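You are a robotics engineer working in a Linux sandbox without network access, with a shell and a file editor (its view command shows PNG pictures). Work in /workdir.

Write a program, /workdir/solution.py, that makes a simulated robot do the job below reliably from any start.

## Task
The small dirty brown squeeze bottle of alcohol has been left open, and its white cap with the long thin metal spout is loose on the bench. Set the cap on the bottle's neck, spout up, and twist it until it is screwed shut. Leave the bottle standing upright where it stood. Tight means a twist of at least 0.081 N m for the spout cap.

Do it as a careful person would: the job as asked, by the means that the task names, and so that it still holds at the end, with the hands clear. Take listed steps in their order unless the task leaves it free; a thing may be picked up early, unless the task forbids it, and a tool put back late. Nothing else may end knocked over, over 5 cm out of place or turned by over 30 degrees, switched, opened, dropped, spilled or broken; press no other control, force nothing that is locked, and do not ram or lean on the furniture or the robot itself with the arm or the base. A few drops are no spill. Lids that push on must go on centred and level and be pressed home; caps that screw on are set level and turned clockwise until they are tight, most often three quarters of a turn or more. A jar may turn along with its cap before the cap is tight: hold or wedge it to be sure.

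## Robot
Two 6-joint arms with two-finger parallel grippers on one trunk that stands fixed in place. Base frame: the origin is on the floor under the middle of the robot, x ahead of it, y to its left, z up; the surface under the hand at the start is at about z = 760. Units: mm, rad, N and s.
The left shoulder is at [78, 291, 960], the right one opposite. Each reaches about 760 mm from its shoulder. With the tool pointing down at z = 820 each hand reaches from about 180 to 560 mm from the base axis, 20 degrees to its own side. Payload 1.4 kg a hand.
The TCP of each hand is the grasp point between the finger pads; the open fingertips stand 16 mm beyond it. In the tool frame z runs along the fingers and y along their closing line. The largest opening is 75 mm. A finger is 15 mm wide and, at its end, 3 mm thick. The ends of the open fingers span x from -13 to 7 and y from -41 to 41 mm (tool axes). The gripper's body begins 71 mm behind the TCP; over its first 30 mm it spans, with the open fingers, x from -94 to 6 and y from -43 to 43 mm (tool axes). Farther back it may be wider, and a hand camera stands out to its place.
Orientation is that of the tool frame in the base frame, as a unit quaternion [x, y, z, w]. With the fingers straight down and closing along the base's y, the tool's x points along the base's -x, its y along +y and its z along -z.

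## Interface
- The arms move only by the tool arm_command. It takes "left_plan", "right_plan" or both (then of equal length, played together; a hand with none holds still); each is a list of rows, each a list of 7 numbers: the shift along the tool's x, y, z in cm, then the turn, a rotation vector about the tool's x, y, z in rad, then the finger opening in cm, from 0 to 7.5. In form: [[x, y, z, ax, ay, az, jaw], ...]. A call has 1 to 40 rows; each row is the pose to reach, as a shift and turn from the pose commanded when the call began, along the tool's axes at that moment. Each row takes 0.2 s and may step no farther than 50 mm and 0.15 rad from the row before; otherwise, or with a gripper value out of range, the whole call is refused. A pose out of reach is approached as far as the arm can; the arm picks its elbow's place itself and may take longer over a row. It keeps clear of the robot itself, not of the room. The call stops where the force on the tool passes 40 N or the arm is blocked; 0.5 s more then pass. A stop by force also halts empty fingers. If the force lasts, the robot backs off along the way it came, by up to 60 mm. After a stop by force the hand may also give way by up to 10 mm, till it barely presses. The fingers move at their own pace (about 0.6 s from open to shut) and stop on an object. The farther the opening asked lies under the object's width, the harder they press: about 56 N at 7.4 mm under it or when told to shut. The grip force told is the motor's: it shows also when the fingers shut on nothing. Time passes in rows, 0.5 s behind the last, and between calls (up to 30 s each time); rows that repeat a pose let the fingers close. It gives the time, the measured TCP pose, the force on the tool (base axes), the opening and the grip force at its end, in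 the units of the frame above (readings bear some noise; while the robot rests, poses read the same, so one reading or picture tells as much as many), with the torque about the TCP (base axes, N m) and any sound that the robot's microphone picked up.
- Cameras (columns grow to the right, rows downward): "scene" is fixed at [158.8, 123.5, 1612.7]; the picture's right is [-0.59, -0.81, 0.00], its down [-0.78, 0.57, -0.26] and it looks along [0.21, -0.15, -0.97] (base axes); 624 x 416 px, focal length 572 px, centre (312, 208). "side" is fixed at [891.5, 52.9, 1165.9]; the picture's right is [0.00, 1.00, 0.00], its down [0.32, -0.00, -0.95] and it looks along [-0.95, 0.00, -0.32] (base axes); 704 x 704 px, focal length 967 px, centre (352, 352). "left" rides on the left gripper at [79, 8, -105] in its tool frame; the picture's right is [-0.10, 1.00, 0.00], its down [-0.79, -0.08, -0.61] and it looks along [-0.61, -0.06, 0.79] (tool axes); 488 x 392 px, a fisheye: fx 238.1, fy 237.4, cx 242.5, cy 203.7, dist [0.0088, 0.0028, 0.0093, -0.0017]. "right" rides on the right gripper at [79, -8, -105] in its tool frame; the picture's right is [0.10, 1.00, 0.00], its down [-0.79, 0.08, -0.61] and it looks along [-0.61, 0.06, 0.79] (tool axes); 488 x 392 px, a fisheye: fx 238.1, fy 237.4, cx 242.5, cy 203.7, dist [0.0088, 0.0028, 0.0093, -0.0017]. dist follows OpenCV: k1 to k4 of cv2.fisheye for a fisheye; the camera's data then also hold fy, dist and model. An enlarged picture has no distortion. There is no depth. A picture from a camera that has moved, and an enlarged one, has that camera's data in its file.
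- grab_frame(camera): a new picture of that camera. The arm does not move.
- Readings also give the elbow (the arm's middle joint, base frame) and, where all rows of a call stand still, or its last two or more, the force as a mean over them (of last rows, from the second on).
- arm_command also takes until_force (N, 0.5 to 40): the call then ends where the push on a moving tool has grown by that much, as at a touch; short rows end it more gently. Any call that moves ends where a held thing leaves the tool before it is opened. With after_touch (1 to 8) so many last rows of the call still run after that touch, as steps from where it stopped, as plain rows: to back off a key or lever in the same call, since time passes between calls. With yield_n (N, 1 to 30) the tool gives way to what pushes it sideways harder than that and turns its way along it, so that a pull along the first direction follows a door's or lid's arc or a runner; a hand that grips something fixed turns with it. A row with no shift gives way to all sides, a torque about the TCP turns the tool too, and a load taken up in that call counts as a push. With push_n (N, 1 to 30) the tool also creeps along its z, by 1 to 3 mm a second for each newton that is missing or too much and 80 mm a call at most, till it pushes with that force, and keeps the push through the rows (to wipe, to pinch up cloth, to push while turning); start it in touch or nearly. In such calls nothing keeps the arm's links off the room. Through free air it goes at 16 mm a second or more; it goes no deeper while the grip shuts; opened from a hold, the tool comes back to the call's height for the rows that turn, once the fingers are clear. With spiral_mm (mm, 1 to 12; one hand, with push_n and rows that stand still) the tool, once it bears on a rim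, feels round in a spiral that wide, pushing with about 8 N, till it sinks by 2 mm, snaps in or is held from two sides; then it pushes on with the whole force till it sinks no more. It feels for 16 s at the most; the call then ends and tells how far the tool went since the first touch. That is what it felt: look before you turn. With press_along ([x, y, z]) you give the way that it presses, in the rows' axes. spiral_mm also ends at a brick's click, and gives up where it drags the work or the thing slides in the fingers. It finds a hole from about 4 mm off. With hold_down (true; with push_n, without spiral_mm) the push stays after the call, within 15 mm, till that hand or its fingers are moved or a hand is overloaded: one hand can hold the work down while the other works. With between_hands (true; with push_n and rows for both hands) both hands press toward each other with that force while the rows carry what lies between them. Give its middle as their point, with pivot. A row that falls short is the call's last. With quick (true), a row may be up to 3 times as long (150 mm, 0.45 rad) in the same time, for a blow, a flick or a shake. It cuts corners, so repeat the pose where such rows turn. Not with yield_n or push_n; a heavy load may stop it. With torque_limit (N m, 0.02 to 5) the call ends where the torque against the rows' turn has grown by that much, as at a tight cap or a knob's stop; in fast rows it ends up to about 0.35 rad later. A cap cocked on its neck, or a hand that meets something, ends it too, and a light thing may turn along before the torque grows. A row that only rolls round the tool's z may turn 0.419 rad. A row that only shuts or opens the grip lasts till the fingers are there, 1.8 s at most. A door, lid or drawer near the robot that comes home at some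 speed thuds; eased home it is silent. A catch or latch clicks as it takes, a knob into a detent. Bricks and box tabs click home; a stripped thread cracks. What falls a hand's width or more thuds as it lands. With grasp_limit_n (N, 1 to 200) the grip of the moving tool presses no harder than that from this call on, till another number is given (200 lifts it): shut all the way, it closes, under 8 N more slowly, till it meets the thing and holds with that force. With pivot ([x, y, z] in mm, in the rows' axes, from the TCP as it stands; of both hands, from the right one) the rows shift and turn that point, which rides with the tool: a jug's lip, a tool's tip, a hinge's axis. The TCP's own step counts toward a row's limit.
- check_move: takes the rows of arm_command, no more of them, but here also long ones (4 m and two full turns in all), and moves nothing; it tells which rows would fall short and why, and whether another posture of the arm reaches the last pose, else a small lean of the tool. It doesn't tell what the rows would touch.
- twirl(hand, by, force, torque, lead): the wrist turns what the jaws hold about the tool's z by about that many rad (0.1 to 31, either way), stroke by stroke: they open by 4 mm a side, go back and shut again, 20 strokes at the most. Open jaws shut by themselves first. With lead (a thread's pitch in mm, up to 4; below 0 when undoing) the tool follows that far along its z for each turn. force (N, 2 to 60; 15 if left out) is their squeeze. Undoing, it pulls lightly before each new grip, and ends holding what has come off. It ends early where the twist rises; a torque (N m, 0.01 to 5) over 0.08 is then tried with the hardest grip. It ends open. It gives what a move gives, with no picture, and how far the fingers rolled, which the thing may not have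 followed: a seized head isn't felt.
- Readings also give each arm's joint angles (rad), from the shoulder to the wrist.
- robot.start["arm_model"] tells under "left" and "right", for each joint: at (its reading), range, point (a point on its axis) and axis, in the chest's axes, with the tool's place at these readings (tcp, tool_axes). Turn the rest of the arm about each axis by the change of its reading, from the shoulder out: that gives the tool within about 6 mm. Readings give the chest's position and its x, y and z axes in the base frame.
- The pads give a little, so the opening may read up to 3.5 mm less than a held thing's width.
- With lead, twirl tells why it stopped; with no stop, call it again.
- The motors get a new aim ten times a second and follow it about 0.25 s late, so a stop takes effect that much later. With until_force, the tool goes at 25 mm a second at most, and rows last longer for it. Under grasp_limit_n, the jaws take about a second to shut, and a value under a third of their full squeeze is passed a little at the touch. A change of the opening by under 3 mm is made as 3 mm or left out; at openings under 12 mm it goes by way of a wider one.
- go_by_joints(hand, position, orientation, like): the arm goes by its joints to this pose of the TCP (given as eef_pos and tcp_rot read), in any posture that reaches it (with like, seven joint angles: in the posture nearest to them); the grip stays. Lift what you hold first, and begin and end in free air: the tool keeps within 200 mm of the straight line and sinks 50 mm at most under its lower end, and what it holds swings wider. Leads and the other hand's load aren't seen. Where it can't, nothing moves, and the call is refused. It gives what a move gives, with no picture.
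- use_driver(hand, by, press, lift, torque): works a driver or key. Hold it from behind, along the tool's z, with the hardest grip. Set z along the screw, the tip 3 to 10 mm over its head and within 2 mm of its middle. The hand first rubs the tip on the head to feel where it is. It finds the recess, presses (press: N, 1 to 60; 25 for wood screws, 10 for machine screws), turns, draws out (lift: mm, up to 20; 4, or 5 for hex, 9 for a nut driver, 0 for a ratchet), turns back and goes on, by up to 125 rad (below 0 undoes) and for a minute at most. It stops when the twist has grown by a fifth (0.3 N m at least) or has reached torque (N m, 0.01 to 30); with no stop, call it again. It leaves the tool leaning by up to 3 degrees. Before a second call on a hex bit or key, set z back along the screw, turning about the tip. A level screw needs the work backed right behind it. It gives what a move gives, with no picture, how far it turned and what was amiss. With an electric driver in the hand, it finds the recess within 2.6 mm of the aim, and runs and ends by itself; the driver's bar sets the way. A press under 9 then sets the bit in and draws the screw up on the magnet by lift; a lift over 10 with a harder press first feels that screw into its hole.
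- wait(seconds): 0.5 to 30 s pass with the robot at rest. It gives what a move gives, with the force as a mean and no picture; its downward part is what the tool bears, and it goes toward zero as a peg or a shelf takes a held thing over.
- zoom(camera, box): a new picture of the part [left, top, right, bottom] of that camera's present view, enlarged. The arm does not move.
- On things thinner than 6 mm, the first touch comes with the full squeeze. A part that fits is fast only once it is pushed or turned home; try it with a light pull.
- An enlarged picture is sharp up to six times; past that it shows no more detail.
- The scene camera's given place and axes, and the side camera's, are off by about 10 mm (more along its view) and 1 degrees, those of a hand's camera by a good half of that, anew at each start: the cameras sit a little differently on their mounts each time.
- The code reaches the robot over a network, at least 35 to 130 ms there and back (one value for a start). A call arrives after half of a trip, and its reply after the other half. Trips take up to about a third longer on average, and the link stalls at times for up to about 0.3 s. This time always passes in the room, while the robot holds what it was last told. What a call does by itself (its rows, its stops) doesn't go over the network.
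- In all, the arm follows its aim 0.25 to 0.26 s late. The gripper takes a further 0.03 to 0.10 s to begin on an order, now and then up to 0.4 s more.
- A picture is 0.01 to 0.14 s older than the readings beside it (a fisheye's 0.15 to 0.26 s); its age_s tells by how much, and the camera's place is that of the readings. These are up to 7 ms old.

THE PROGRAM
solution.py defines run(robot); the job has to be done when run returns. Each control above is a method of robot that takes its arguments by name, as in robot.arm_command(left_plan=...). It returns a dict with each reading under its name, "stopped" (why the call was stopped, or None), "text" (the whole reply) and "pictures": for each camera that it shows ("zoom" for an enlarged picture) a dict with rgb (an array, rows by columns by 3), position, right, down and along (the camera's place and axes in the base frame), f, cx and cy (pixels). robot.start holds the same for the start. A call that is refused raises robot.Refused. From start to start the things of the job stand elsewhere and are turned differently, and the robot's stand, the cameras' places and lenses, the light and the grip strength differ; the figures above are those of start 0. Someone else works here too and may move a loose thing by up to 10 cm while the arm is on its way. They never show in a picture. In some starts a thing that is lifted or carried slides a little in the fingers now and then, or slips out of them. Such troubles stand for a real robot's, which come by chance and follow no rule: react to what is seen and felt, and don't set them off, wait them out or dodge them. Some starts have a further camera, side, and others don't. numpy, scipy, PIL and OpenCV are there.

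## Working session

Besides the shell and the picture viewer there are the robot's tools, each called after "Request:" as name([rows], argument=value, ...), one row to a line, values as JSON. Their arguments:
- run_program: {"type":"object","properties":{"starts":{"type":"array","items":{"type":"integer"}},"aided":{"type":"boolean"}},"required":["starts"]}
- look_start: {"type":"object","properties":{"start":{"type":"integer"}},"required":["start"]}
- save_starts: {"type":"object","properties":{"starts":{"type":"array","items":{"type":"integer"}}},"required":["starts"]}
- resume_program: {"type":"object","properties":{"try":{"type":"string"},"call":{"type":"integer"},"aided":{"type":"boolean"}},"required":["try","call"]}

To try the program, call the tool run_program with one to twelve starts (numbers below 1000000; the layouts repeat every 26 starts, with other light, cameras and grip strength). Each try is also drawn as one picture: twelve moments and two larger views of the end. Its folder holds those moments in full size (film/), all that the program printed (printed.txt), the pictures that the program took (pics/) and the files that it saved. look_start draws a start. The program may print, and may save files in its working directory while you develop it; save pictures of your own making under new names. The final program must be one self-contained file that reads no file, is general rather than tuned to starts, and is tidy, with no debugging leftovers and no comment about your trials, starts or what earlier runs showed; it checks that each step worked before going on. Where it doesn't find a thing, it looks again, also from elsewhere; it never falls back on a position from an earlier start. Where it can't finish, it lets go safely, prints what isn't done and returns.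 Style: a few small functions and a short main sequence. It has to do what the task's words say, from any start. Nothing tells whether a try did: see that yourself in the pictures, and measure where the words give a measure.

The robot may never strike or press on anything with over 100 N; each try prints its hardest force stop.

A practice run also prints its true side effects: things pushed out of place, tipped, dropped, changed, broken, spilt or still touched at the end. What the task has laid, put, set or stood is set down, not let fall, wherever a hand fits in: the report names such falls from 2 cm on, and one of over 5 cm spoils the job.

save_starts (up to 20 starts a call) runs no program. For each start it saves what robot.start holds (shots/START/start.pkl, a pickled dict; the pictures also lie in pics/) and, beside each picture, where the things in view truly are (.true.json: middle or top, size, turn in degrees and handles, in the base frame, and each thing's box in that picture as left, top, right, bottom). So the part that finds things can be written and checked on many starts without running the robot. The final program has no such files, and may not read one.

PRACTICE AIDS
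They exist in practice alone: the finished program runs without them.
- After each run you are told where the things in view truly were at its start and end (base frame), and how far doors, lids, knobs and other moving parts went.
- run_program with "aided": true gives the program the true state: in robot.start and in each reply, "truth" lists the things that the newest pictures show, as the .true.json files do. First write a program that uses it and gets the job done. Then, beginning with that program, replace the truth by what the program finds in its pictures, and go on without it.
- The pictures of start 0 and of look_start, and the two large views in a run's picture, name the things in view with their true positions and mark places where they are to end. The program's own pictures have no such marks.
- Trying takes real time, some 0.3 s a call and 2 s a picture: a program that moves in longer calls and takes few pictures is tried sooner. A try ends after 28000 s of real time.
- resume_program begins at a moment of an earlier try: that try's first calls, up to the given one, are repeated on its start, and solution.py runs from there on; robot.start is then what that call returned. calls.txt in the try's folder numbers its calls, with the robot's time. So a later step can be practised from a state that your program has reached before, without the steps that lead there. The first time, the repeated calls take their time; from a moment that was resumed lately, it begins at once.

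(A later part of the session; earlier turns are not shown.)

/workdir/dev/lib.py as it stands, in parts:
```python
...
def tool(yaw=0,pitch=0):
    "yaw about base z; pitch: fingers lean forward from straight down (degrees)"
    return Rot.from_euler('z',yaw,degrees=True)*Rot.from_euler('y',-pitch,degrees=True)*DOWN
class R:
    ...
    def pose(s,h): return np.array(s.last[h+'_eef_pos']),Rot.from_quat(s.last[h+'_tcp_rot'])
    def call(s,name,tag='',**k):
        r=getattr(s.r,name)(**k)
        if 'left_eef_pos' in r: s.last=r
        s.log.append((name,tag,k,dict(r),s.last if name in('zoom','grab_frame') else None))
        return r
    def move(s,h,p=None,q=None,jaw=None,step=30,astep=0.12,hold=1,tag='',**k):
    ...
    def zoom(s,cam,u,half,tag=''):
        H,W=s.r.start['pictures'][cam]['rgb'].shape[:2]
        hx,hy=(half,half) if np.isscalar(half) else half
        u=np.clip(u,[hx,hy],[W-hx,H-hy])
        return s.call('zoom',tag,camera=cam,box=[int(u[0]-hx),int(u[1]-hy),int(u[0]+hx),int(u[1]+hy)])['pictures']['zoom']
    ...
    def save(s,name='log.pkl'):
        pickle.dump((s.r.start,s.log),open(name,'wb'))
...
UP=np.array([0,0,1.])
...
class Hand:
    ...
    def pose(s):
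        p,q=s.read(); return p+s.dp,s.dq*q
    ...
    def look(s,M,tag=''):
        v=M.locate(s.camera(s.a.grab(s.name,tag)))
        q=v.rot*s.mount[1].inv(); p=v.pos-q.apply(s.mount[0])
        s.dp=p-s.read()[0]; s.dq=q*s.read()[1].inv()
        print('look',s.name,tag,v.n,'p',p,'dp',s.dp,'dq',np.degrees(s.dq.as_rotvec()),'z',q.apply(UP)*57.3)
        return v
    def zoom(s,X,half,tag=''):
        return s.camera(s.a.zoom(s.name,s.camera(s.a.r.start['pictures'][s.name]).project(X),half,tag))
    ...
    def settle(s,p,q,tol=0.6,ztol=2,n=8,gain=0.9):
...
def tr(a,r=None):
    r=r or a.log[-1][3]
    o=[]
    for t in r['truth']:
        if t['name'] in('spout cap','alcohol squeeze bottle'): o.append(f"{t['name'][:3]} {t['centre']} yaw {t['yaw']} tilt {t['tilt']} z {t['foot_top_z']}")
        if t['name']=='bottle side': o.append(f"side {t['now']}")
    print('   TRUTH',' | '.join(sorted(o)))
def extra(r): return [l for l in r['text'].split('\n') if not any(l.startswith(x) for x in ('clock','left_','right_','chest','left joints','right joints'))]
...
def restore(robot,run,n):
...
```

```bash
cd /workdir; ls; ls dev runs; wc -l dev/*.py; cat dev/base.py dev/loc.py
```

```text
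dev
grip.py
mont.py
notes.py
pics
runs
shots
solution.py
start0
t1.py
t2.py
t3.py
t4.py
t5.py
t6.py
t7.py
tab.py
v
dev:
base.py
e1.py
e2.py
e3.py
e4.py
e5.py
hand.py
kin.py
lib.py
loc.py

runs:
003_start7
004_start7
005_start0
006_start7
007_start22
008_start22
009_start22
   47 dev/base.py
   34 dev/e1.py
   24 dev/e2.py
   37 dev/e3.py
   45 dev/e4.py
   17 dev/e5.py
  158 dev/hand.py
   29 dev/kin.py
  309 dev/lib.py
   75 dev/loc.py
  775 total
import numpy as np, pickle, cv2, time
from scipy.spatial.transform import Rotation as Rot
np.set_printoptions(precision=2,suppress=True,linewidth=160)
def proj(p, X):
    d=np.asarray(X,float)-p['position']
    x,y,z=d@p['right'],d@p['down'],d@p['along']
    if p.get('model')=='fisheye':
        r=np.hypot(x,y); t=np.arctan2(r,z); k=p['dist']
        td=t*(1+k[0]*t**2+k[1]*t**4+k[2]*t**6+k[3]*t**8)
        return np.stack([p['cx']+p['f']*td*x/r,p['cy']+p['fy']*td*y/r],-1)
    return np.stack([p['cx']+p['f']*x/z,p['cy']+p['f']*y/z],-1)
DOWN=Rot.from_quat([0,1,0,0])
def tool(yaw=0,pitch=0):
    "yaw about base z; pitch: fingers lean forward from straight down (degrees)"
    return Rot.from_euler('z',yaw,degrees=True)*Rot.from_euler('y',-pitch,degrees=True)*DOWN
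class R:
    def __init__(s,robot):
        s.r=robot; s.last=robot.start; s.log=[]; s.jaw={'left':7.5,'right':7.5}
        s.cmd={h:s.pose(h) for h in s.jaw}
    def pose(s,h): return np.array(s.last[h+'_eef_pos']),Rot.from_quat(s.last[h+'_tcp_rot'])
    def call(s,name,tag='',**k):
        r=getattr(s.r,name)(**k)
        if 'left_eef_pos' in r: s.last=r
        s.log.append((name,tag,k,dict(r),s.last if name in('zoom','grab_frame') else None))
        return r
    def move(s,h,p=None,q=None,jaw=None,step=30,astep=0.12,hold=1,tag='',**k):
        p0,q0=s.cmd[h]
        p=p0 if p is None else np.array(p,float); q=q0 if q is None else q
        if jaw is not None: s.jaw[h]=jaw
        d=q0.inv().apply(p-p0); w=(q0.inv()*q).as_rotvec()
        n=max(1,int(np.ceil(max(np.linalg.norm(d)/step,np.linalg.norm(w)/astep))))
        rows=[[*(d*i/n/10),*(w*i/n),s.jaw[h]] for i in range(1,n+1)]
        rows+=[rows[-1]]*hold
        r=s.call('arm_command',tag,**{h+'_plan':[[float(x) for x in row] for row in rows]},**k)
        s.cmd[h]=(p,q)
        pm,qm=s.pose(h)
        if tag: print(tag,h,"cmd",p,'err',pm-p,np.degrees((qm*q.inv()).as_rotvec()),'F',r[h+'_contact_force'],'T',r[h+'_torque'],'gap',r[h+'_finger_gap'],r[h+'_grip_force'],'stop',r['stopped'],'t',r['clock'])
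        return r
    def zoom(s,cam,u,half,tag=''):
        H,W=s.r.start['pictures'][cam]['rgb'].shape[:2]
        hx,hy=(half,half) if np.isscalar(half) else half
        u=np.clip(u,[hx,hy],[W-hx,H-hy])
        return s.call('zoom',tag,camera=cam,box=[int(u[0]-hx),int(u[1]-hy),int(u[0]+hx),int(u[1]+hy)])['pictures']['zoom']
    def grab(s,cam,tag=''):
        return s.call('grab_frame',tag,camera=cam)['pictures'][cam]
    def save(s,name='log.pkl'):
        pickle.dump((s.r.start,s.log),open(name,'wb'))
from scipy.optimize import least_squares
BENCH=760.0
class View:
    """A picture and the camera that took it; rot's columns are right, down, along."""
    def __init__(s,pic,pos=None,rot=None):
        s.pic=pic; s.rgb=pic['rgb']
        s.pos=np.array(pic['position'],float) if pos is None else pos
        s.rot=Rot.from_matrix(np.column_stack([pic['right'],pic['down'],pic['along']])) if rot is None else rot
        s.fisheye=pic.get('model')=='fisheye'
        s.f=np.array([pic['f'],pic.get('fy',pic['f'])]); s.c=np.array([pic['cx'],pic['cy']])-0.5
    def at(s,pos,rot): return View(s.pic,pos,rot)
    def project(s,X):
        d=(np.asarray(X,float)-s.pos)@s.rot.as_matrix()
        if not s.fisheye: return s.c+s.f*d[...,:2]/np.maximum(d[...,2:],1e-3)
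        r=np.maximum(np.hypot(d[...,0],d[...,1]),1e-9); t=np.arctan2(r,d[...,2])
        bent=t*np.polyval([*s.pic['dist'][::-1],1],t*t)
        return s.c+s.f*d[...,:2]*(bent/r)[...,None]
    def sample(s,X,image=None):
        uv=s.project(X).astype(np.float32)
        return cv2.remap(s.rgb if image is None else image,uv[...,0],uv[...,1],cv2.INTER_LINEAR)
RES=0.75
def grid(x0,y0,nx,ny,z=BENCH,res=RES):
    x,y=np.meshgrid(x0+res*np.arange(nx),y0+res*np.arange(ny))
    return np.dstack([x,y,np.full_like(x,z)])
def grain(rgb):
    f=rgb.astype(np.float32)+1
    s=cv2.GaussianBlur(f,(0,0),1.5)
    wood=((s[...,0]>1.28*s[...,2])&(s[...,0]>1.08*s[...,1])&(s[...,0]>35)&(rgb.min(2)>0)).astype(np.uint8)
    wood=cv2.morphologyEx(wood,cv2.MORPH_CLOSE,np.ones((5,5),np.uint8))
    w=cv2.erode(wood,np.ones((7,7),np.uint8)).astype(np.float32)
    g=np.log(f.mean(2))
    b=lambda sg: cv2.GaussianBlur(g*w,(0,0),sg)/(cv2.GaussianBlur(w,(0,0),sg)+1e-4)
    return np.clip(b(1.2)-b(6),-.15,.15)*w,w
class Map:
    def __init__(s,views,x0=200,y0=-450,x1=700,y1=300):
        s.G=grid(x0,y0,int((x1-x0)/RES),int((y1-y0)/RES))
        rgb=np.zeros(s.G.shape,np.uint8)
        for v in views:
            ok=v.sample(s.G,np.full(v.rgb.shape[:2],255,np.uint8))==255
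            rgb[ok]=v.sample(s.G)[ok]
        s.rgb=rgb; s.tex,s.w=grain(rgb)
    def matches(s,view,reach,half=22):
        tex,w=grain(view.sample(s.G))
        d=s.G-view.pos; dist=np.linalg.norm(d,axis=2)
        w=w*(dist**2/np.maximum(-d[...,2],1)/view.f[0]<3.0)
        out=[]; m=half+reach
        for i in range(m,tex.shape[0]-m,half):
            for j in range(m,tex.shape[1]-m,half):
                sl=np.s_[i-half:i+half+1,j-half:j+half+1]
                if w[sl].mean()<0.8 or s.w[sl].mean()<0.5: continue
                c=cv2.matchTemplate(s.tex[i-m:i+m+1,j-m:j+m+1],tex[sl],cv2.TM_CCOEFF_NORMED)
                _,top,_,(u,v)=cv2.minMaxLoc(c)
                if top<0.5 or not(0<u<2*reach and 0<v<2*reach): continue
                pk=lambda a,b,c:0.5*(a-c)/(a-2*b+c-1e-9)
                sh=np.array([u+pk(*c[v,u-1:u+2])-reach,v+pk(*c[v-1:v+2,u])-reach,0])*RES
                out.append((s.G[i,j],s.G[i,j]+sh))
        return np.array(out).reshape(-1,2,3)
    def locate(s,view,verbose=False):
        for reach in (56,8,4):
            m=s.matches(view,reach)
            if len(m)<10: return None
            rays=view.rot.inv().apply(m[:,0]-view.pos)
            if reach>10:
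                _,good=cv2.findHomography(m[:,0,:2],m[:,1,:2],cv2.RANSAC,2.0)
                good=good.ravel()>0
                if verbose: print('first',len(m),good.sum())
                m,rays=m[good],rays[good]
            def res(x):
                d=(Rot.from_rotvec(x[3:])*view.rot).apply(rays); p=view.pos+x[:3]
                return ((p+d*((BENCH-p[2])/d[:,2:]))-m[:,1])[:,:2].ravel()
            f=least_squares(res,np.zeros(6),loss='soft_l1' if reach>10 else 'cauchy',f_scale=0.3,x_scale=[1,1,1,.005,.005,.005])
            view=view.at(view.pos+f.x[:3],Rot.from_rotvec(f.x[3:])*view.rot)
        e=np.hypot(*f.fun.reshape(-1,2).T)
        view.n=int((e<0.7).sum()); view.err=np.median(e)
        return view
```

```bash
cd /workdir; cat dev/kin.py dev/hand.py; cat grip.py; cat t7.py
```

```text
class Chain:
    def __init__(s,m,chest):
        k=[i for i,r in enumerate(m['range']) if r[1]>r[0]]; s.k=k
        s.at=np.array(m['at'])[k]; s.range=np.array(m['range'])[k]
        s.point=np.array(m['point'])[k]+chest; s.axis=np.array(m['axis'])[k]
        s.axis/=np.linalg.norm(s.axis,axis=1)[:,None]
        s.tcp=np.array(m['tcp'])+chest; s.rot=Rot.from_matrix(np.array(m['tool_axes']).T)
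    def fk(s,q,links=False):
        Rm=np.eye(3); t=np.zeros(3); J=[]
        for p,a,d in zip(s.point,s.axis,q-s.at):
            J.append((Rm@p+t,Rm@a))
            r=cv2.Rodrigues(a*d)[0]
            t=t+Rm@(p-r@p); Rm=Rm@r
        P=Rm@s.tcp+t
        Jm=np.array([[*np.cross(a,P-p),*a] for p,a in J]).T
        if links: return J
        return P,Rot.from_matrix(Rm)*s.rot,Jm
    def ik(s,p,rot,q=None):
        q=s.at.copy() if q is None else q.copy()
        W=np.array([1,1,1,200,200,200.])
        for i in range(60):
            P,Q,J=s.fk(q)
            e=np.r_[p-P,(rot*Q.inv()).as_rotvec()]*W
            if np.linalg.norm(e)<0.01: break
            J=J*W[:,None]
            d=np.linalg.solve(J.T@J+30*np.eye(6),J.T@e)
            q=q+d*min(1,0.3/np.abs(d).max())
        return q,np.linalg.norm(e)
    def margin(s,q): return np.minimum(q-s.range[:,0],s.range[:,1]-q)
UP=np.array([0,0,1.])
def unit(v): return np.asarray(v,float)/np.linalg.norm(v)
def fingertips(view,gap):
    """view is in the tool frame. Returns the camera's shift that puts the tips where they are."""
    tip=np.array([3.3,0,16.]); along=unit((tip-view.pos)*[1,0,1]); up=np.cross([0,1,0],along)
    res=0.15; u,v=np.meshgrid(np.arange(-60,60,res),np.arange(-16,18,res))
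    G=tip+u[...,None]*[0,1,0]+v[...,None]*up
    im=cv2.GaussianBlur(view.sample(G)[...,0],(0,0),1)
    th=0.5*(np.percentile(im,3)+np.percentile(im,50))
    n,lab,stat,_=cv2.connectedComponentsWithStats(cv2.morphologyEx((im<th).astype(np.uint8),cv2.MORPH_OPEN,np.ones((5,5),np.uint8)))
    pts=[]
    for side in (-1,1):
        c=[k for k in range(1,n) if (lab[0]==k).any() and (u[lab==k].mean()*side>10)]
        k=max(c,key=lambda k:stat[k,4]); m=lab==k
        row=np.nonzero(m.any(1))[0][-1]-int(round(2.5/res))
        cols=np.nonzero(m[row])[0]
        pts.append(G[row,cols[-1] if side<0 else cols[0]]-[0,side*res/2,0])
    pts=np.array(pts)
    fingertips.dbg=(im,th,pts)
    scale=gap/np.linalg.norm(pts[1]-pts[0])
    turn=Rot.align_vectors([along,[0,1,0]],[along,unit(pts[1]-pts[0])],weights=[np.inf,1])[0]
    return tip-turn.apply(scale*(pts.mean(0)-view.pos)),turn*view.rot
def outline(profile,sharp,eye,step=3.0):
    """Points and tangents on the outline of a turned shape, seen from eye (in the shape's frame)."""
    P=np.array(profile,float); rho,az=np.hypot(*eye[:2]),np.arctan2(eye[1],eye[0])
    at=lambda r,z,a:np.stack(np.broadcast_arrays(r*np.cos(a),r*np.sin(a),z),-1)
    D=np.diff(P,axis=0); N=np.c_[D[:,1],-D[:,0]]
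    facing=lambda k,a:N[k,0]*(rho*np.cos(a-az)-P[k,0])+N[k,1]*(eye[2]-P[k,1])>0
    pts,tan=[],[]
    for k in range(len(D)):
        c=(N[k,0]*P[k,0]-N[k,1]*(eye[2]-P[k,1]))/(N[k,0]*rho+1e-9)
        if abs(c)<1:
            n=max(1,int(np.hypot(*D[k])/step)); r,z=(P[k]+np.outer((np.arange(n)+.5)/n,D[k])).T
            for a in (az-np.arccos(c),az+np.arccos(c)):
                pts.append(at(r,z,a)); tan.append(at(r+D[k,0],z+D[k,1],a)-pts[-1])
        if k and D[k-1,0]*D[k,1]-D[k-1,1]*D[k,0]>0:
            a=np.linspace(0,2*np.pi,int(max(8,2*np.pi*P[k,0]/step*(2 if k in sharp else 1))),endpoint=False)
            a=a[(facing(k-1,a)|facing(k,a)) if k in sharp else (facing(k-1,a)^facing(k,a))]
            pts.append(at(*P[k],a)); tan.append(at(1,0,a+np.pi/2))
    pts,tan=np.vstack(pts),np.vstack(tan)
    return pts,tan/np.linalg.norm(tan,axis=1)[:,None]
BOTTLE=([(0,0),(16,0),(17.3,2.5),(17.3,64),(16.6,69),(14.8,73),(11.8,76.3),(7.95,78.3),(7.95,84),(0,84)],(8,))
def edge_score(view,shape,pos,rot,moves,width):
    """How well the outline fits edges for each of the moves (shift, turn) of the shape."""
    pts,tan=outline(*shape,rot.inv().apply(view.pos-pos))
    pts,tan=rot.apply(pts),rot.apply(tan)
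    t=view.project(pos+pts+0.1*tan)-view.project(pos+pts)
    n=t[:,::-1]*[1,-1]/np.linalg.norm(t,axis=1)[:,None]
    px=max(1.0,width*view.f[0]/np.linalg.norm(view.pos-pos))
    im=np.log(cv2.GaussianBlur(view.rgb.astype(np.float32),(0,0),0.5*px)+12)
    uv=view.project(pos+moves[:,None,:3]+pts+np.cross(moves[:,None,3:],pts))
    get=lambda q:cv2.remap(im,*np.moveaxis(q.astype(np.float32),-1,0),cv2.INTER_LINEAR,borderMode=cv2.BORDER_REPLICATE)
    g=np.linalg.norm(get(uv+px*n)-get(uv-px*n),axis=2)
    return (g/(g+0.3)).mean(1)
def fit_upright(views,shape,pos,reach):
    pos=np.array(pos,float)
    while True:
        step=reach/12; k=np.arange(-12,13)*step
        moves=np.zeros((625,6)); moves[:,:2]=np.dstack(np.meshgrid(k,k)).reshape(-1,2)
        sc=sum(edge_score(v,shape,pos,Rot.identity(),moves,max(step*0.8,0.2)) for v in views)/len(views)
        pos=pos+moves[sc.argmax(),:3]
        if step<0.12: return pos,sc.max()
        reach/=4
def draw(view,shape,pos,rot=Rot.identity()):
    pts,_=outline(*shape,rot.inv().apply(view.pos-pos))
    im=view.rgb[:,:,::-1].copy()
    for u in view.project(pos+rot.apply(pts)): cv2.circle(im,tuple((u*16).astype(int).tolist()),16,(0,255,0),-1,cv2.LINE_AA,4)
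    return im
def disc(view,guess,reach=25,z=1.2):
    res=0.2; n=int(2*reach/res)
    G=grid(guess[0]-reach,guess[1]-reach,n,n,BENCH+z,res)
    im=cv2.GaussianBlur(view.sample(G)[...,2],(0,0),1)
    m=(im>0.5*(np.median(im)+np.percentile(im,97))).astype(np.uint8)
    c=max(cv2.findContours(m,cv2.RETR_EXTERNAL,cv2.CHAIN_APPROX_NONE)[0],key=len)[:,0]
    P=G[c[:,1],c[:,0],:2]
    f=least_squares(lambda x:np.linalg.norm(P-x[:2],axis=1)-x[2],[*cv2.minEnclosingCircle(P.astype(np.float32))[0],10],loss='cauchy',f_scale=0.15)
    return np.r_[f.x[:2],BENCH],f.x[2]
class Hand:
    def __init__(s,a,name):
        s.a=a; s.name=name; s.dp=np.zeros(3); s.dq=Rot.identity()
        p,q=a.pose(name); v=View(a.r.start['pictures'][name])
        s.nominal=(q.inv().apply(v.pos-p),q.inv()*v.rot); s.mount=s.nominal
    def read(s): return s.a.pose(s.name)
    def pose(s):
        p,q=s.read(); return p+s.dp,s.dq*q
    def camera(s,pic):
        p,q=s.pose(); return View(pic,p+q.apply(s.mount[0]),q*s.mount[1])
    def look(s,M,tag=''):
        v=M.locate(s.camera(s.a.grab(s.name,tag)))
        q=v.rot*s.mount[1].inv(); p=v.pos-q.apply(s.mount[0])
        s.dp=p-s.read()[0]; s.dq=q*s.read()[1].inv()
        print('look',s.name,tag,v.n,'p',p,'dp',s.dp,'dq',np.degrees(s.dq.as_rotvec()),'z',q.apply(UP)*57.3)
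        return v
    def zoom(s,X,half,tag=''):
        return s.camera(s.a.zoom(s.name,s.camera(s.a.r.start['pictures'][s.name]).project(X),half,tag))
    def calibrate(s):
        p,q=s.pose()
        v=s.zoom(p+q.apply([3,0,16]),95,'tips'+s.name)
        s.mount=fingertips(v.at(*s.nominal),s.a.last[s.name+'_finger_gap'])
        print('mount',s.mount[0]-s.nominal[0],np.degrees((s.mount[1]*s.nominal[1].inv()).as_rotvec()))
    def go(s,p,q,**k):
        return s.a.move(s.name,np.array(p)-s.dp,s.dq.inv()*q,**k)
    def settle(s,p,q,tol=0.6,ztol=2,n=8,gain=0.9):
        out=[]
        for i in range(n):
            P,Q=s.pose(); e=p-P; w=(q*Q.inv()).as_rotvec()
            out.append(f'{np.hypot(*e[:2]):.1f}/{e[2]:.1f}/{np.degrees(np.linalg.norm(w)):.1f}')
            if np.hypot(*e[:2])<tol and abs(e[2])<ztol and np.linalg.norm(w)<0.012: break
            c,cq=s.a.cmd[s.name]
            s.a.move(s.name,c+gain*e,Rot.from_rotvec(gain*w)*cq,hold=0)
        print('settle',*out)
CAP=([(0,0),(9.75,0),(9.75,1.2),(8.9,2.2),(4.15,2.2),(4.15,2.6),(2.7,7),(2.2,7.2),(1.65,44.2),(1.1,45),(0,45)],(5,))
def fit_pose(views,shape,pos,rot,shift=3.0,turn=0.06,n=14):
    rng=np.random.default_rng(0)
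    cov=np.diag([shift]*3+[turn]*3)**2; mean=np.zeros(6)
    for i in range(n):
        width=max(0.2,shift*0.5*0.7**i)
        moves=rng.multivariate_normal(np.zeros(6),cov,800)
        axis=rot.apply(UP); moves[:,3:]-=np.outer(moves[:,3:]@axis,axis)
        sc=sum(edge_score(v,shape,pos,rot,moves,width) for v in views)/len(views)
        best=moves[np.argsort(-sc)[:50]]; m=best.mean(0)
        cov=0.7*np.cov(best.T)+0.3*cov
        pos,rot=pos+m[:3],Rot.from_rotvec(m[3:])*rot
    return pos,rot,sc.max()
def tr(a,r=None):
    r=r or a.log[-1][3]
    o=[]
    for t in r['truth']:
        if t['name'] in('spout cap','alcohol squeeze bottle'): o.append(f"{t['name'][:3]} {t['centre']} yaw {t['yaw']} tilt {t['tilt']} z {t['foot_top_z']}")
        if t['name']=='bottle side': o.append(f"side {t['now']}")
    print('   TRUTH',' | '.join(sorted(o)))
def extra(r): return [l for l in r['text'].split('\n') if not any(l.startswith(x) for x in ('clock','left_','right_','chest','left joints','right joints'))]
def dump(name,a,M,hands,**k):
    pickle.dump(dict(start=a.r.start,cmd=a.cmd,jaw=a.jaw,last=a.last,M=M,hands={h.name:(h.dp,h.dq,h.mount,h.nominal) for h in hands},n=len(a.log),**k),open(name,'wb'))
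    print('DUMP',name,'after call',len(a.log))
def restore(robot,run,n):
    st,log=pickle.load(open(f'/workdir/runs/{run}/log.pkl','rb'))
    class P:
        start=st
        def __getattr__(s,k): return getattr(robot,k)
    a=R(P())
    for name,t,k,r,_ in log[:n]:
        if 'left_eef_pos' in r: a.last=r
        if name=='arm_command':
            for h in('left','right'):
                if h+'_plan' in k:
                    row=np.array(k[h+'_plan'][-1]); p,q=a.cmd[h]
                    a.cmd[h]=(p+q.apply(row[:3]*10),q*Rot.from_rotvec(row[3:6])); a.jaw[h]=row[6]
    a.log=list(log[:n])
    V={}
    for name,t,k,r,l in log[:n]:
        if r['pictures']: V[t]=View(list(r['pictures'].values())[0])
    M=Map([V['clear']])
    last=a.last; a.last=st
    hs=Hand(a,'right'),Hand(a,'left'); a.last=last
    for h in hs:
        if 'tips'+h.name in V: h.mount=fingertips(V['tips'+h.name].at(*h.nominal),74.9)
    return a,M,hs
import sys; sys.path.insert(0,'dev')
from lib import *
from scipy.spatial import cKDTree
def box(x,y,z,s=4):
    g=[np.linspace(a,b,max(2,int((b-a)/s)+1)) for a,b in (x,y,z)]
    P=np.stack(np.meshgrid(*g,indexing='ij'),-1); m=np.ones(P.shape[:3],bool); m[1:-1,1:-1,1:-1]=False
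    return P[m]
def cloud(gap,hand,s=4):
    P=[]
    for z in np.linspace(16,-58,int(74/s*2)):
        xb=np.interp(-z,[-16,27,41,47,58],[-4,-45,-70,-97,-97]); t=np.interp(-z,[-16,5,25,55],[3,7,13,28])
        for x in np.linspace(xb,7,int((7-xb)/s)+2):
            for sy in(-1,1): P+=[(x,sy*gap/2,z),(x,sy*(gap/2+t),z)]
    P=[np.array(P),box((-94,3),(-45,45),(-82,-60),s),box((-95,-72),(-16,16),(-105,-82),s),box((-16,76),(-6,6),(-123,-111),s)]
    sy=8 if hand=='left' else -8
    P.append(box((74,102),(sy-12,sy+12),(-132,-103),s))
    a,z=np.meshgrid(np.linspace(0,6.28,44),np.arange(-200,-82,s))
    P.append(np.c_[-44+29*np.cos(a.ravel()),29*np.sin(a.ravel()),z.ravel()])
    return np.vstack(P)
def holder(phi,h,t,az=0):
    q=tool(az,phi); return np.array([-t*np.cos(np.radians(az)),-t*np.sin(np.radians(az)),h]),q
def capper(yaw,lean,zc=85,xc=0,zt=16):
    q=tool(yaw,-lean); return np.array([0,0,zc])-q.apply([xc,0,zt]),q
if __name__=='__main__':
    H=cloud(34,'left'); Cc=cloud(28,'right')
    for phi,h in ((55,32),(60,42),(65,55),(-50,55),(-55,60),(-45,48),(-40,40)):
        p,q=holder(phi,h,10,0 if phi>0 else 180)
        if phi<0: p=np.array([-10,0,h])
        W=p+q.apply(H); T=cKDTree(W)
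        print('holder',phi,h,'ground',W[:,2].min().round(0))
        for lean in (-20,0,10,20,30):
            out=[]
            for yaw in range(0,181,15):
                p2,q2=capper(yaw,lean,xc=0 if lean<=0 else -3)
                out.append(T.query(p2+q2.apply(Cc),distance_upper_bound=60)[0].min())
            print('   lean',lean,' '.join(f'{min(o,60):3.0f}' for o in out))
from grip import *
st=pickle.load(open('shots/0/start.pkl','rb'))
K={h:Chain(st['arm_model'][h],np.array(st['chest position'])) for h in('left','right')}
def best(c,p,q):
    out=-9,None
    sg=c.axis[0,2]
    az=np.arctan2(p[1]-c.point[0,1],p[0]-c.point[0,0])
    for r in (-1.8,0,1.8):
        s,e=c.ik(p,q,np.array([az*sg,0.7,1.3,0.8,1.57,r]))
        if e<1 and c.margin(s).min()>out[0]: out=c.margin(s).min(),s
    return out
def f(c,p,q):
    m,s=best(c,p,q)
    return '  --  ' if m<-0.2 else f'{m:5.2f}'+'123456'[c.margin(s).argmin()]
if __name__=='__main__':
  for B in ([403,17],[378,-40],[519,-34],[450,-100],[400,-160],[497,-229]):
    print(B)
    for phi in (-45,):
        o=[]
        for psi in range(-130,-49,10):
            q=tool(psi+180,phi); d=np.array([np.cos(np.radians(psi)),np.sin(np.radians(psi)),0])
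            o.append(f'{psi}:'+f(K['left'],np.array([*B,808])-7*d,q))
        print('  holdL',' '.join(o))
        o=[]
        for psi in range(50,131,10):
            q=tool(psi+180,phi); d=np.array([np.cos(np.radians(psi)),np.sin(np.radians(psi)),0])
            o.append(f'{psi:4d}:'+f(K['right'],np.array([*B,808])-7*d,q))
        print('  holdR',' '.join(o))
    for lean in (0,15,25):
        o=[]
        for yaw in range(-100,21,15):
            p,q=capper(yaw,lean); o.append(f'{yaw}:'+f(K['right'],p+[*B,760],q))
        print('  capR',lean,' '.join(o))
```

```bash
cd /workdir; cat dev/e4.py dev/e5.py; cat runs/009_start22/printed.txt | cut -c1-260; cat runs/008_start22/printed.txt | cut -c1-200 | tail -40; cat notes.py
```

```text
def run(robot):
    a=R(robot)
    try: exp(a,robot)
    finally: a.save()
def exp(a,robot):
    T={t['name']:np.array(t['centre']) for t in robot.start['truth']}
    C,B=T['spout cap'],T['alcohol squeeze bottle']; B[2]=760
    h=Hand(a,'right'); g=Hand(a,'left')
    a.move('left',[250,330,1000],tool())
    a.move('right',[250,-330,1000],tool())
    sc=View(a.grab('scene','clear')); M=Map([sc])
    zs=View(a.zoom('scene',sc.project(B+40*UP),(78,52),'Bs'))
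    B,s=fit_upright([zs],BOTTLE,B,24)
    C,r=disc(View(a.zoom('scene',sc.project(C),(52,35),'Cs')),C,30)
    q=tool(0)
    h.go(C+120*UP,q)
    h.look(M,'a'); h.calibrate()
    h.go(C+45*UP,q,jaw=4.0)
    h.look(M,'b')
    h.settle(C+24*UP,q)
    for i in range(6):
        c,cq=a.cmd['right']; e=(C-h.pose()[0])*[.5,.5,0]
        r=a.move('right',c+e-2*UP,hold=0)
    h.look(M,'d')
    a.move('right',jaw=0,hold=6,grasp_limit_n=30)
    a.move('right',a.cmd['right'][0]+130*UP,step=20)
    h.go(B+135*UP,q)
    h.look(M,'f')
    v=h.zoom(B+80*UP,50,'Bz')
    B1,s=fit_upright([v],BOTTLE,B,6); print('B',B,B1,s)
    B=B1; cv2.imwrite('b1.png',draw(v,BOTTLE,B))
    h.settle(B+115*UP,q)
    h.look(M,'g')
    h.settle(B+108*UP,q)
    g.go(B+[-10,230,150],tool(-80,55)); g.go(B+[-15,110,85],tool(-80,55))
    g.look(M,'gl'); g.zoom(B+90*UP,40,'sidez'); tr(a)
    dump('state.pkl',a,M,(h,g),B=B)
    for i in range(8):
        c,cq=a.cmd['right']; e=(B-h.pose()[0])*[.5,.5,0]
        r=a.move('right',c+e-2*UP,hold=0); print(h.pose()[0]-B,r['right_contact_force'],extra(r))
    g.zoom(B+90*UP,40,'sidez'); tr(a)
    for i in range(4):
        r=a.call('twirl',hand='right',by=1.6,force=20,torque=0.1,lead=2)
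        print(h.pose()[0]-B,r['right_contact_force'],r['right_torque'],r['right_finger_gap'],extra(r))
        g.zoom(B+90*UP,40,'sidez'); tr(a)
def run(robot):
    a,M,(h,g)=restore(robot,'008_start22',34)
    try: exp(a,M,h,g)
    finally: a.save()
def exp(a,M,h,g):
    h.look(M); g.look(M)
    B=np.array([429.4,-182.7,760])
    h.settle(B+108*UP,tool(0))
    g.zoom(B+90*UP,40,'sidez'); tr(a)
    for i in range(8):
        c,cq=a.cmd['right']; e=(B-h.pose()[0])*[.5,.5,0]
        r=a.move('right',c+e-2*UP,hold=0); print(h.pose()[0]-B,r['right_contact_force'],*extra(r))
    g.zoom(B+90*UP,40,'sidez'); tr(a)
    for i in range(5):
        r=a.call('twirl',hand='right',by=1.6,force=20,torque=0.1,lead=2)
        print(h.pose()[0]-B,r['right_contact_force'],r['right_torque'],r['right_finger_gap'],r['clock'],extra(r))
        g.zoom(B+90*UP,40,'sidez'); tr(a)
look right  280 p [ 426.48 -182.79  868.43] dp [ 4.28 -1.79  4.23] dq [1.23 0.03 2.45] z [ -0.15   0.08 -57.3 ]
look left  110 p [413.13 -57.41 845.76] dp [ 4.63 12.89 -1.14] dq [0.27 1.48 0.73] z [  7.67 -46.12 -33.12]
settle 2.9/-0.4/0.2 3.6/2.6/0.6 3.0/-0.8/0.5 1.2/0.9/0.2 1.1/0.8/0.3 0.6/0.5/0.3 0.6/0.8/0.3 0.7/0.8/0.3
   TRUTH alc [424.0, -182.0, 802.0] yaw -88.0 tilt 1 z [760.0, 845.0] | side -0.0 | spo [422.0, -181.0, 870.0] yaw 90.0 tilt 1 z [847.0, 893.0]
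[ -0.12  -0.49 107.23] [5.0, 1.6, 2.5]
[ -0.32   0.11 106.93] [2.7, 1.2, 2.1]
[ -0.12  -0.09 106.83] [2.7, 1.1, 2.9]
[ -0.02  -0.19 106.63] [3.5, 1.5, 4.2]
[ -0.12   0.21 106.63] [3.9, 1.6, 4.1]
[ -0.02   0.11 106.53] [5.5, 0.8, 5.4]
[ -0.02  -0.29 106.43] [5.3, 2.0, 6.6]
[  0.08   0.21 106.03] [5.7, 2.0, 7.7]
   TRUTH alc [424.0, -182.0, 802.0] yaw -88.0 tilt 1 z [760.0, 844.0] | side -0.0 | spo [423.0, -181.0, 870.0] yaw 90.0 tilt 1 z [847.0, 892.0]
[ 4.18 -0.19 97.93] [3.2, 2.4, 0.0] [-0.04, 0.06, 0.03] 19.2 91.1 ['fingers rolled: 1.309', 'strokes: 5', 'stopped: the arm has no room for the strokes']
   TRUTH alc [427.0, -172.0, 802.0] yaw -154.0 tilt 1 z [760.0, 845.0] | side -0.0 | spo [428.0, -173.0, 870.0] yaw 1.0 tilt 1 z [847.0, 892.0]
[ 5.38 -1.49 73.53] [-1.0, -1.2, 0.0] [0.0, -0.01, -0.01] 74.7 157.1 ['fingers rolled: 0.052', 'strokes: 3']
   TRUTH alc [432.0, -169.0, 802.0] yaw -161.0 tilt 0 z [760.0, 844.0] | side -0.0 | spo [432.0, -169.0, 870.0] yaw -5.0 tilt 0 z [847.0, 892.0]
[ 7.48 -3.29 50.73] [-1.5, -0.8, 0.6] [0.03, -0.01, 0.01] 0.9 209.6 ['fingers rolled: 0.0', 'strokes: 0', 'stopped: the grip shut on nothing']
   TRUTH alc [435.0, -158.0, 802.0] yaw 170.0 tilt 0 z [760.0, 844.0] | side -0.0 | spo [435.0, -158.0, 870.0] yaw -35.0 tilt 0 z [847.0, 892.0]
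[ 7.48 -3.29 50.73] [-1.7, -0.7, 1.0] [0.02, 0.0, 0.02] 0.9 211.8 ['fingers rolled: 0.0', 'strokes: 0', 'stopped: the jaws are shut, and hold nothing']
   TRUTH alc [435.0, -158.0, 802.0] yaw 170.0 tilt 0 z [760.0, 844.0] | side -0.0 | spo [435.0, -158.0, 870.0] yaw -35.0 tilt 0 z [847.0, 892.0]
[ 7.48 -3.29 50.63] [-1.8, 0.2, 1.4] [0.0, 0.03, 0.06] 0.9 214.1 ['fingers rolled: 0.0', 'strokes: 0', 'stopped: the jaws are shut, and hold nothing']
   TRUTH alc [435.0, -158.0, 802.0] yaw 170.0 tilt 0 z [760.0, 844.0] | side -0.0 | spo [435.0, -158.0, 870.0] yaw -35.0 tilt 0 z [847.0, 892.0]
look right a 398 p [367.52  12.02 881.71] dp [ 1.22  1.52 -2.29] dq [0.81 0.36 2.25] z [ -0.41   1.84 -57.27]
mount [4.43 2.28 6.11] [0. 0. 0.]
look right b 284 p [374.16   9.78 816.92] dp [ 6.06 -1.62  2.62] dq [0.73 0.52 2.2 ] z [  0.16   0.62 -57.3 ]
settle 8.3/-32.9/0.7 0.4/-3.1/0.5 1.1/-1.0/0.3 0.5/0.4/0.3
look right d 202 p [365.78  11.85 778.64] dp [ 5.88 -1.75  2.14] dq [0.73 0.61 2.22] z [  0.08  -0.07 -57.3 ]
look right f 356 p [ 426.91 -182.38  892.9 ] dp [ 4.11 -1.88  4.3 ] dq [1.21 0.07 2.47] z [ -0.06  -0.05 -57.3 ]
B [ 429.28 -182.94  760.  ] [ 426.41 -182.56  760.  ] 0.315885
settle 0.5/-17.9/0.1 1.5/-6.5/0.6 0.7/-3.9/0.5 0.4/-1.9/0.6
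look right g 339 p [ 426.89 -182.48  876.89] dp [ 4.19 -1.68  4.29] dq [ 1.17 -0.03  2.47] z [  0.6    0.27 -57.3 ]
settle 0.5/-8.9/0.7 0.2/-0.8/0.2
look left gl 110 p [413.   -57.31 845.71] dp [ 4.5  12.99 -1.19] dq [0.28 1.47 0.76] z [  7.71 -46.11 -33.13]
   TRUTH alc [423.0, -181.0, 802.0] yaw -88.0 tilt 0 z [760.0, 844.0] | side -0.0 | spo [420.0, -181.0, 871.0] yaw 90.0 tilt 1 z [848.0, 894.0]
Traceback (most recent call last):
  File "solution.py", line 289, in run
    try: exp(a,robot)
         ~~~^^^^^^^^^
  File "solution.py", line 323, in exp
    dump('state.pkl',a,M,(h,g),B=B)
    ~~~~^^^^^^^^^^^^^^^^^^^^^^^^^^^
  File "solution.py", line 285, in dump
    pickle.dump(dict(start=a.r.start,cmd=a.cmd,jaw=a.jaw,last=a.last,M=M,hands={h.name:(h.dp,h.dq,h.mount,h.nominal) for h in hands},n=len(a.log),**k),open(name,'wb'))
    ~~~~~~~~~~~^^^^^^^^^^^^^^^^^^^^^^^^^^^^^^^^^^^^^^^^^^^^^^^^^^^^^^^^^^^^^^^^^^^^^^^^^^^^^^^^^^^^^^^^^^^^^^^^^^^^^^^^^^^^^^^^^^^^^^^^^^^^^^^^^^^^^^^^^^^^^^^^^^^^^^^^
_pickle.PicklingError: Can't pickle <class '<run_path>.Map'>: import of module '<run_path>' failed
import pickle,sys
st,log=pickle.load(open(sys.argv[1]+'/log.pkl','rb'))
for i,(n,t,k,r,_) in enumerate(log):
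    if n not in('zoom','grab_frame'):
        L=[l for l in r['text'].split('\n') if not any(l.startswith(x) for x in ('clock','left_','right_','chest','left joints','right joints'))]
        if L: print(i+1,n,t,L)
```

View /workdir/runs/008_start22/film.png

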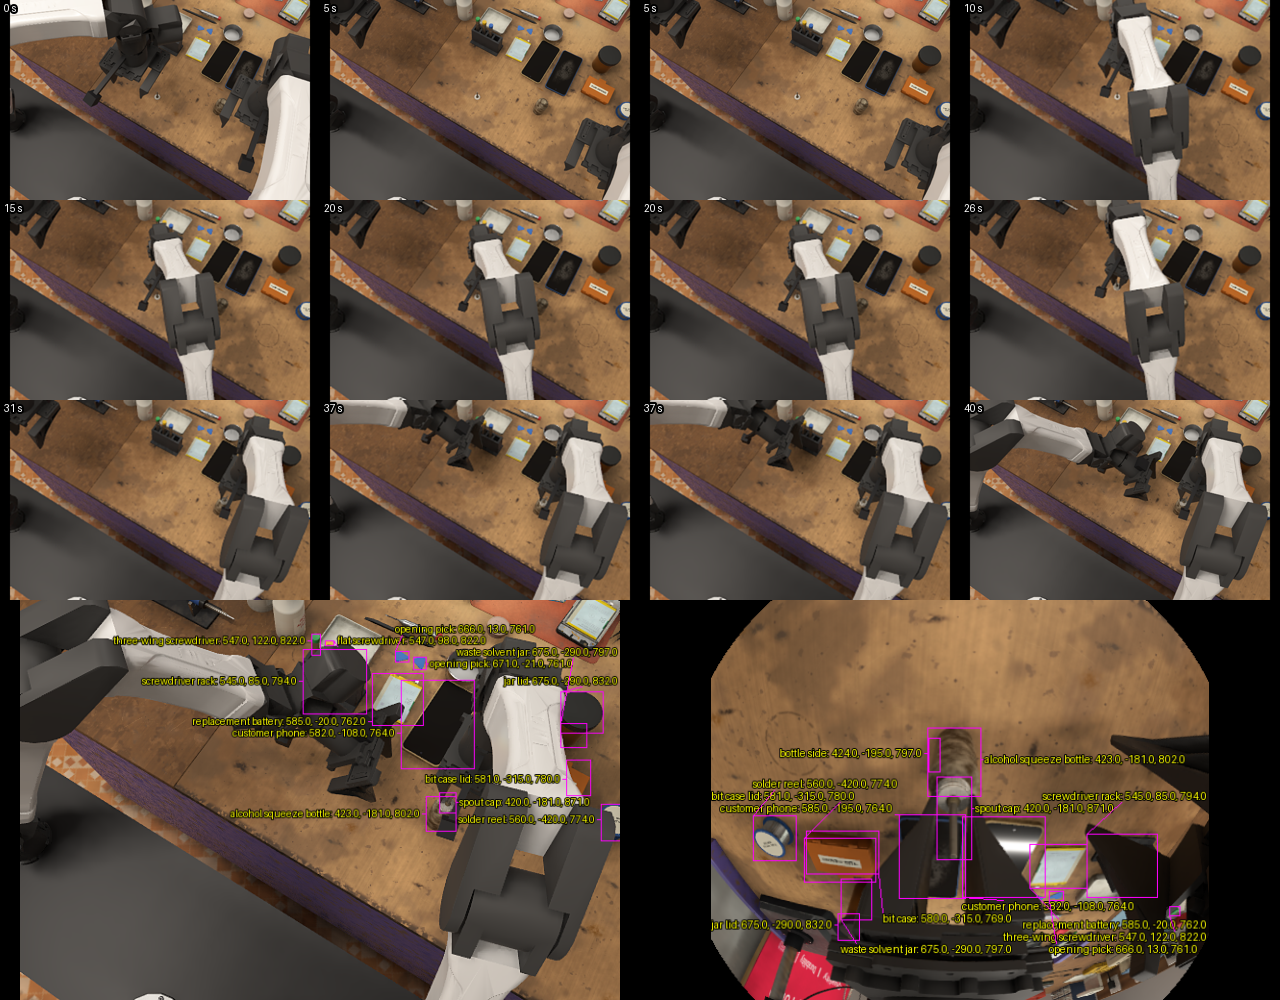

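```bash
cd /workdir; cat > dev/e6.py <<'E'
def run(robot):
    a,M,(h,g)=restore(robot,'008_start22',34)
    try: exp(a,M,h,g)
    finally: a.save()
def exp(a,M,h,g):
    h.look(M); g.look(M)
    B=np.array([427.0,-182.7,760])
    h.settle(B+108*UP,tool(0))
    for i in range(5):
        c,cq=a.cmd['right']; e=(B-h.pose()[0])*[.5,.5,0]
        r=a.move('right',c+e-2*UP,hold=0)
    print(a.last['right_joint angles'])
    g.zoom(B+90*UP,40,'sidez'); tr(a)
    for i in range(8):
        rows=[[0,0,0,0,0,0.1*k,0] for k in (1,2,3,3,3)]
        r=a.call('arm_command',right_plan=rows,push_n=25,grasp_limit_n=200)
        print(h.pose()[0]-B,r['right_contact_force'],r['right_torque'],r['right_finger_gap'],r['right_grip_force'],r['right_joint angles'][-1],r['clock'],extra(r))
        g.zoom(B+90*UP,40,'sidez'); tr(a)
E
cat dev/lib.py dev/e6.py > solution.py
```

```text
(no output)
```

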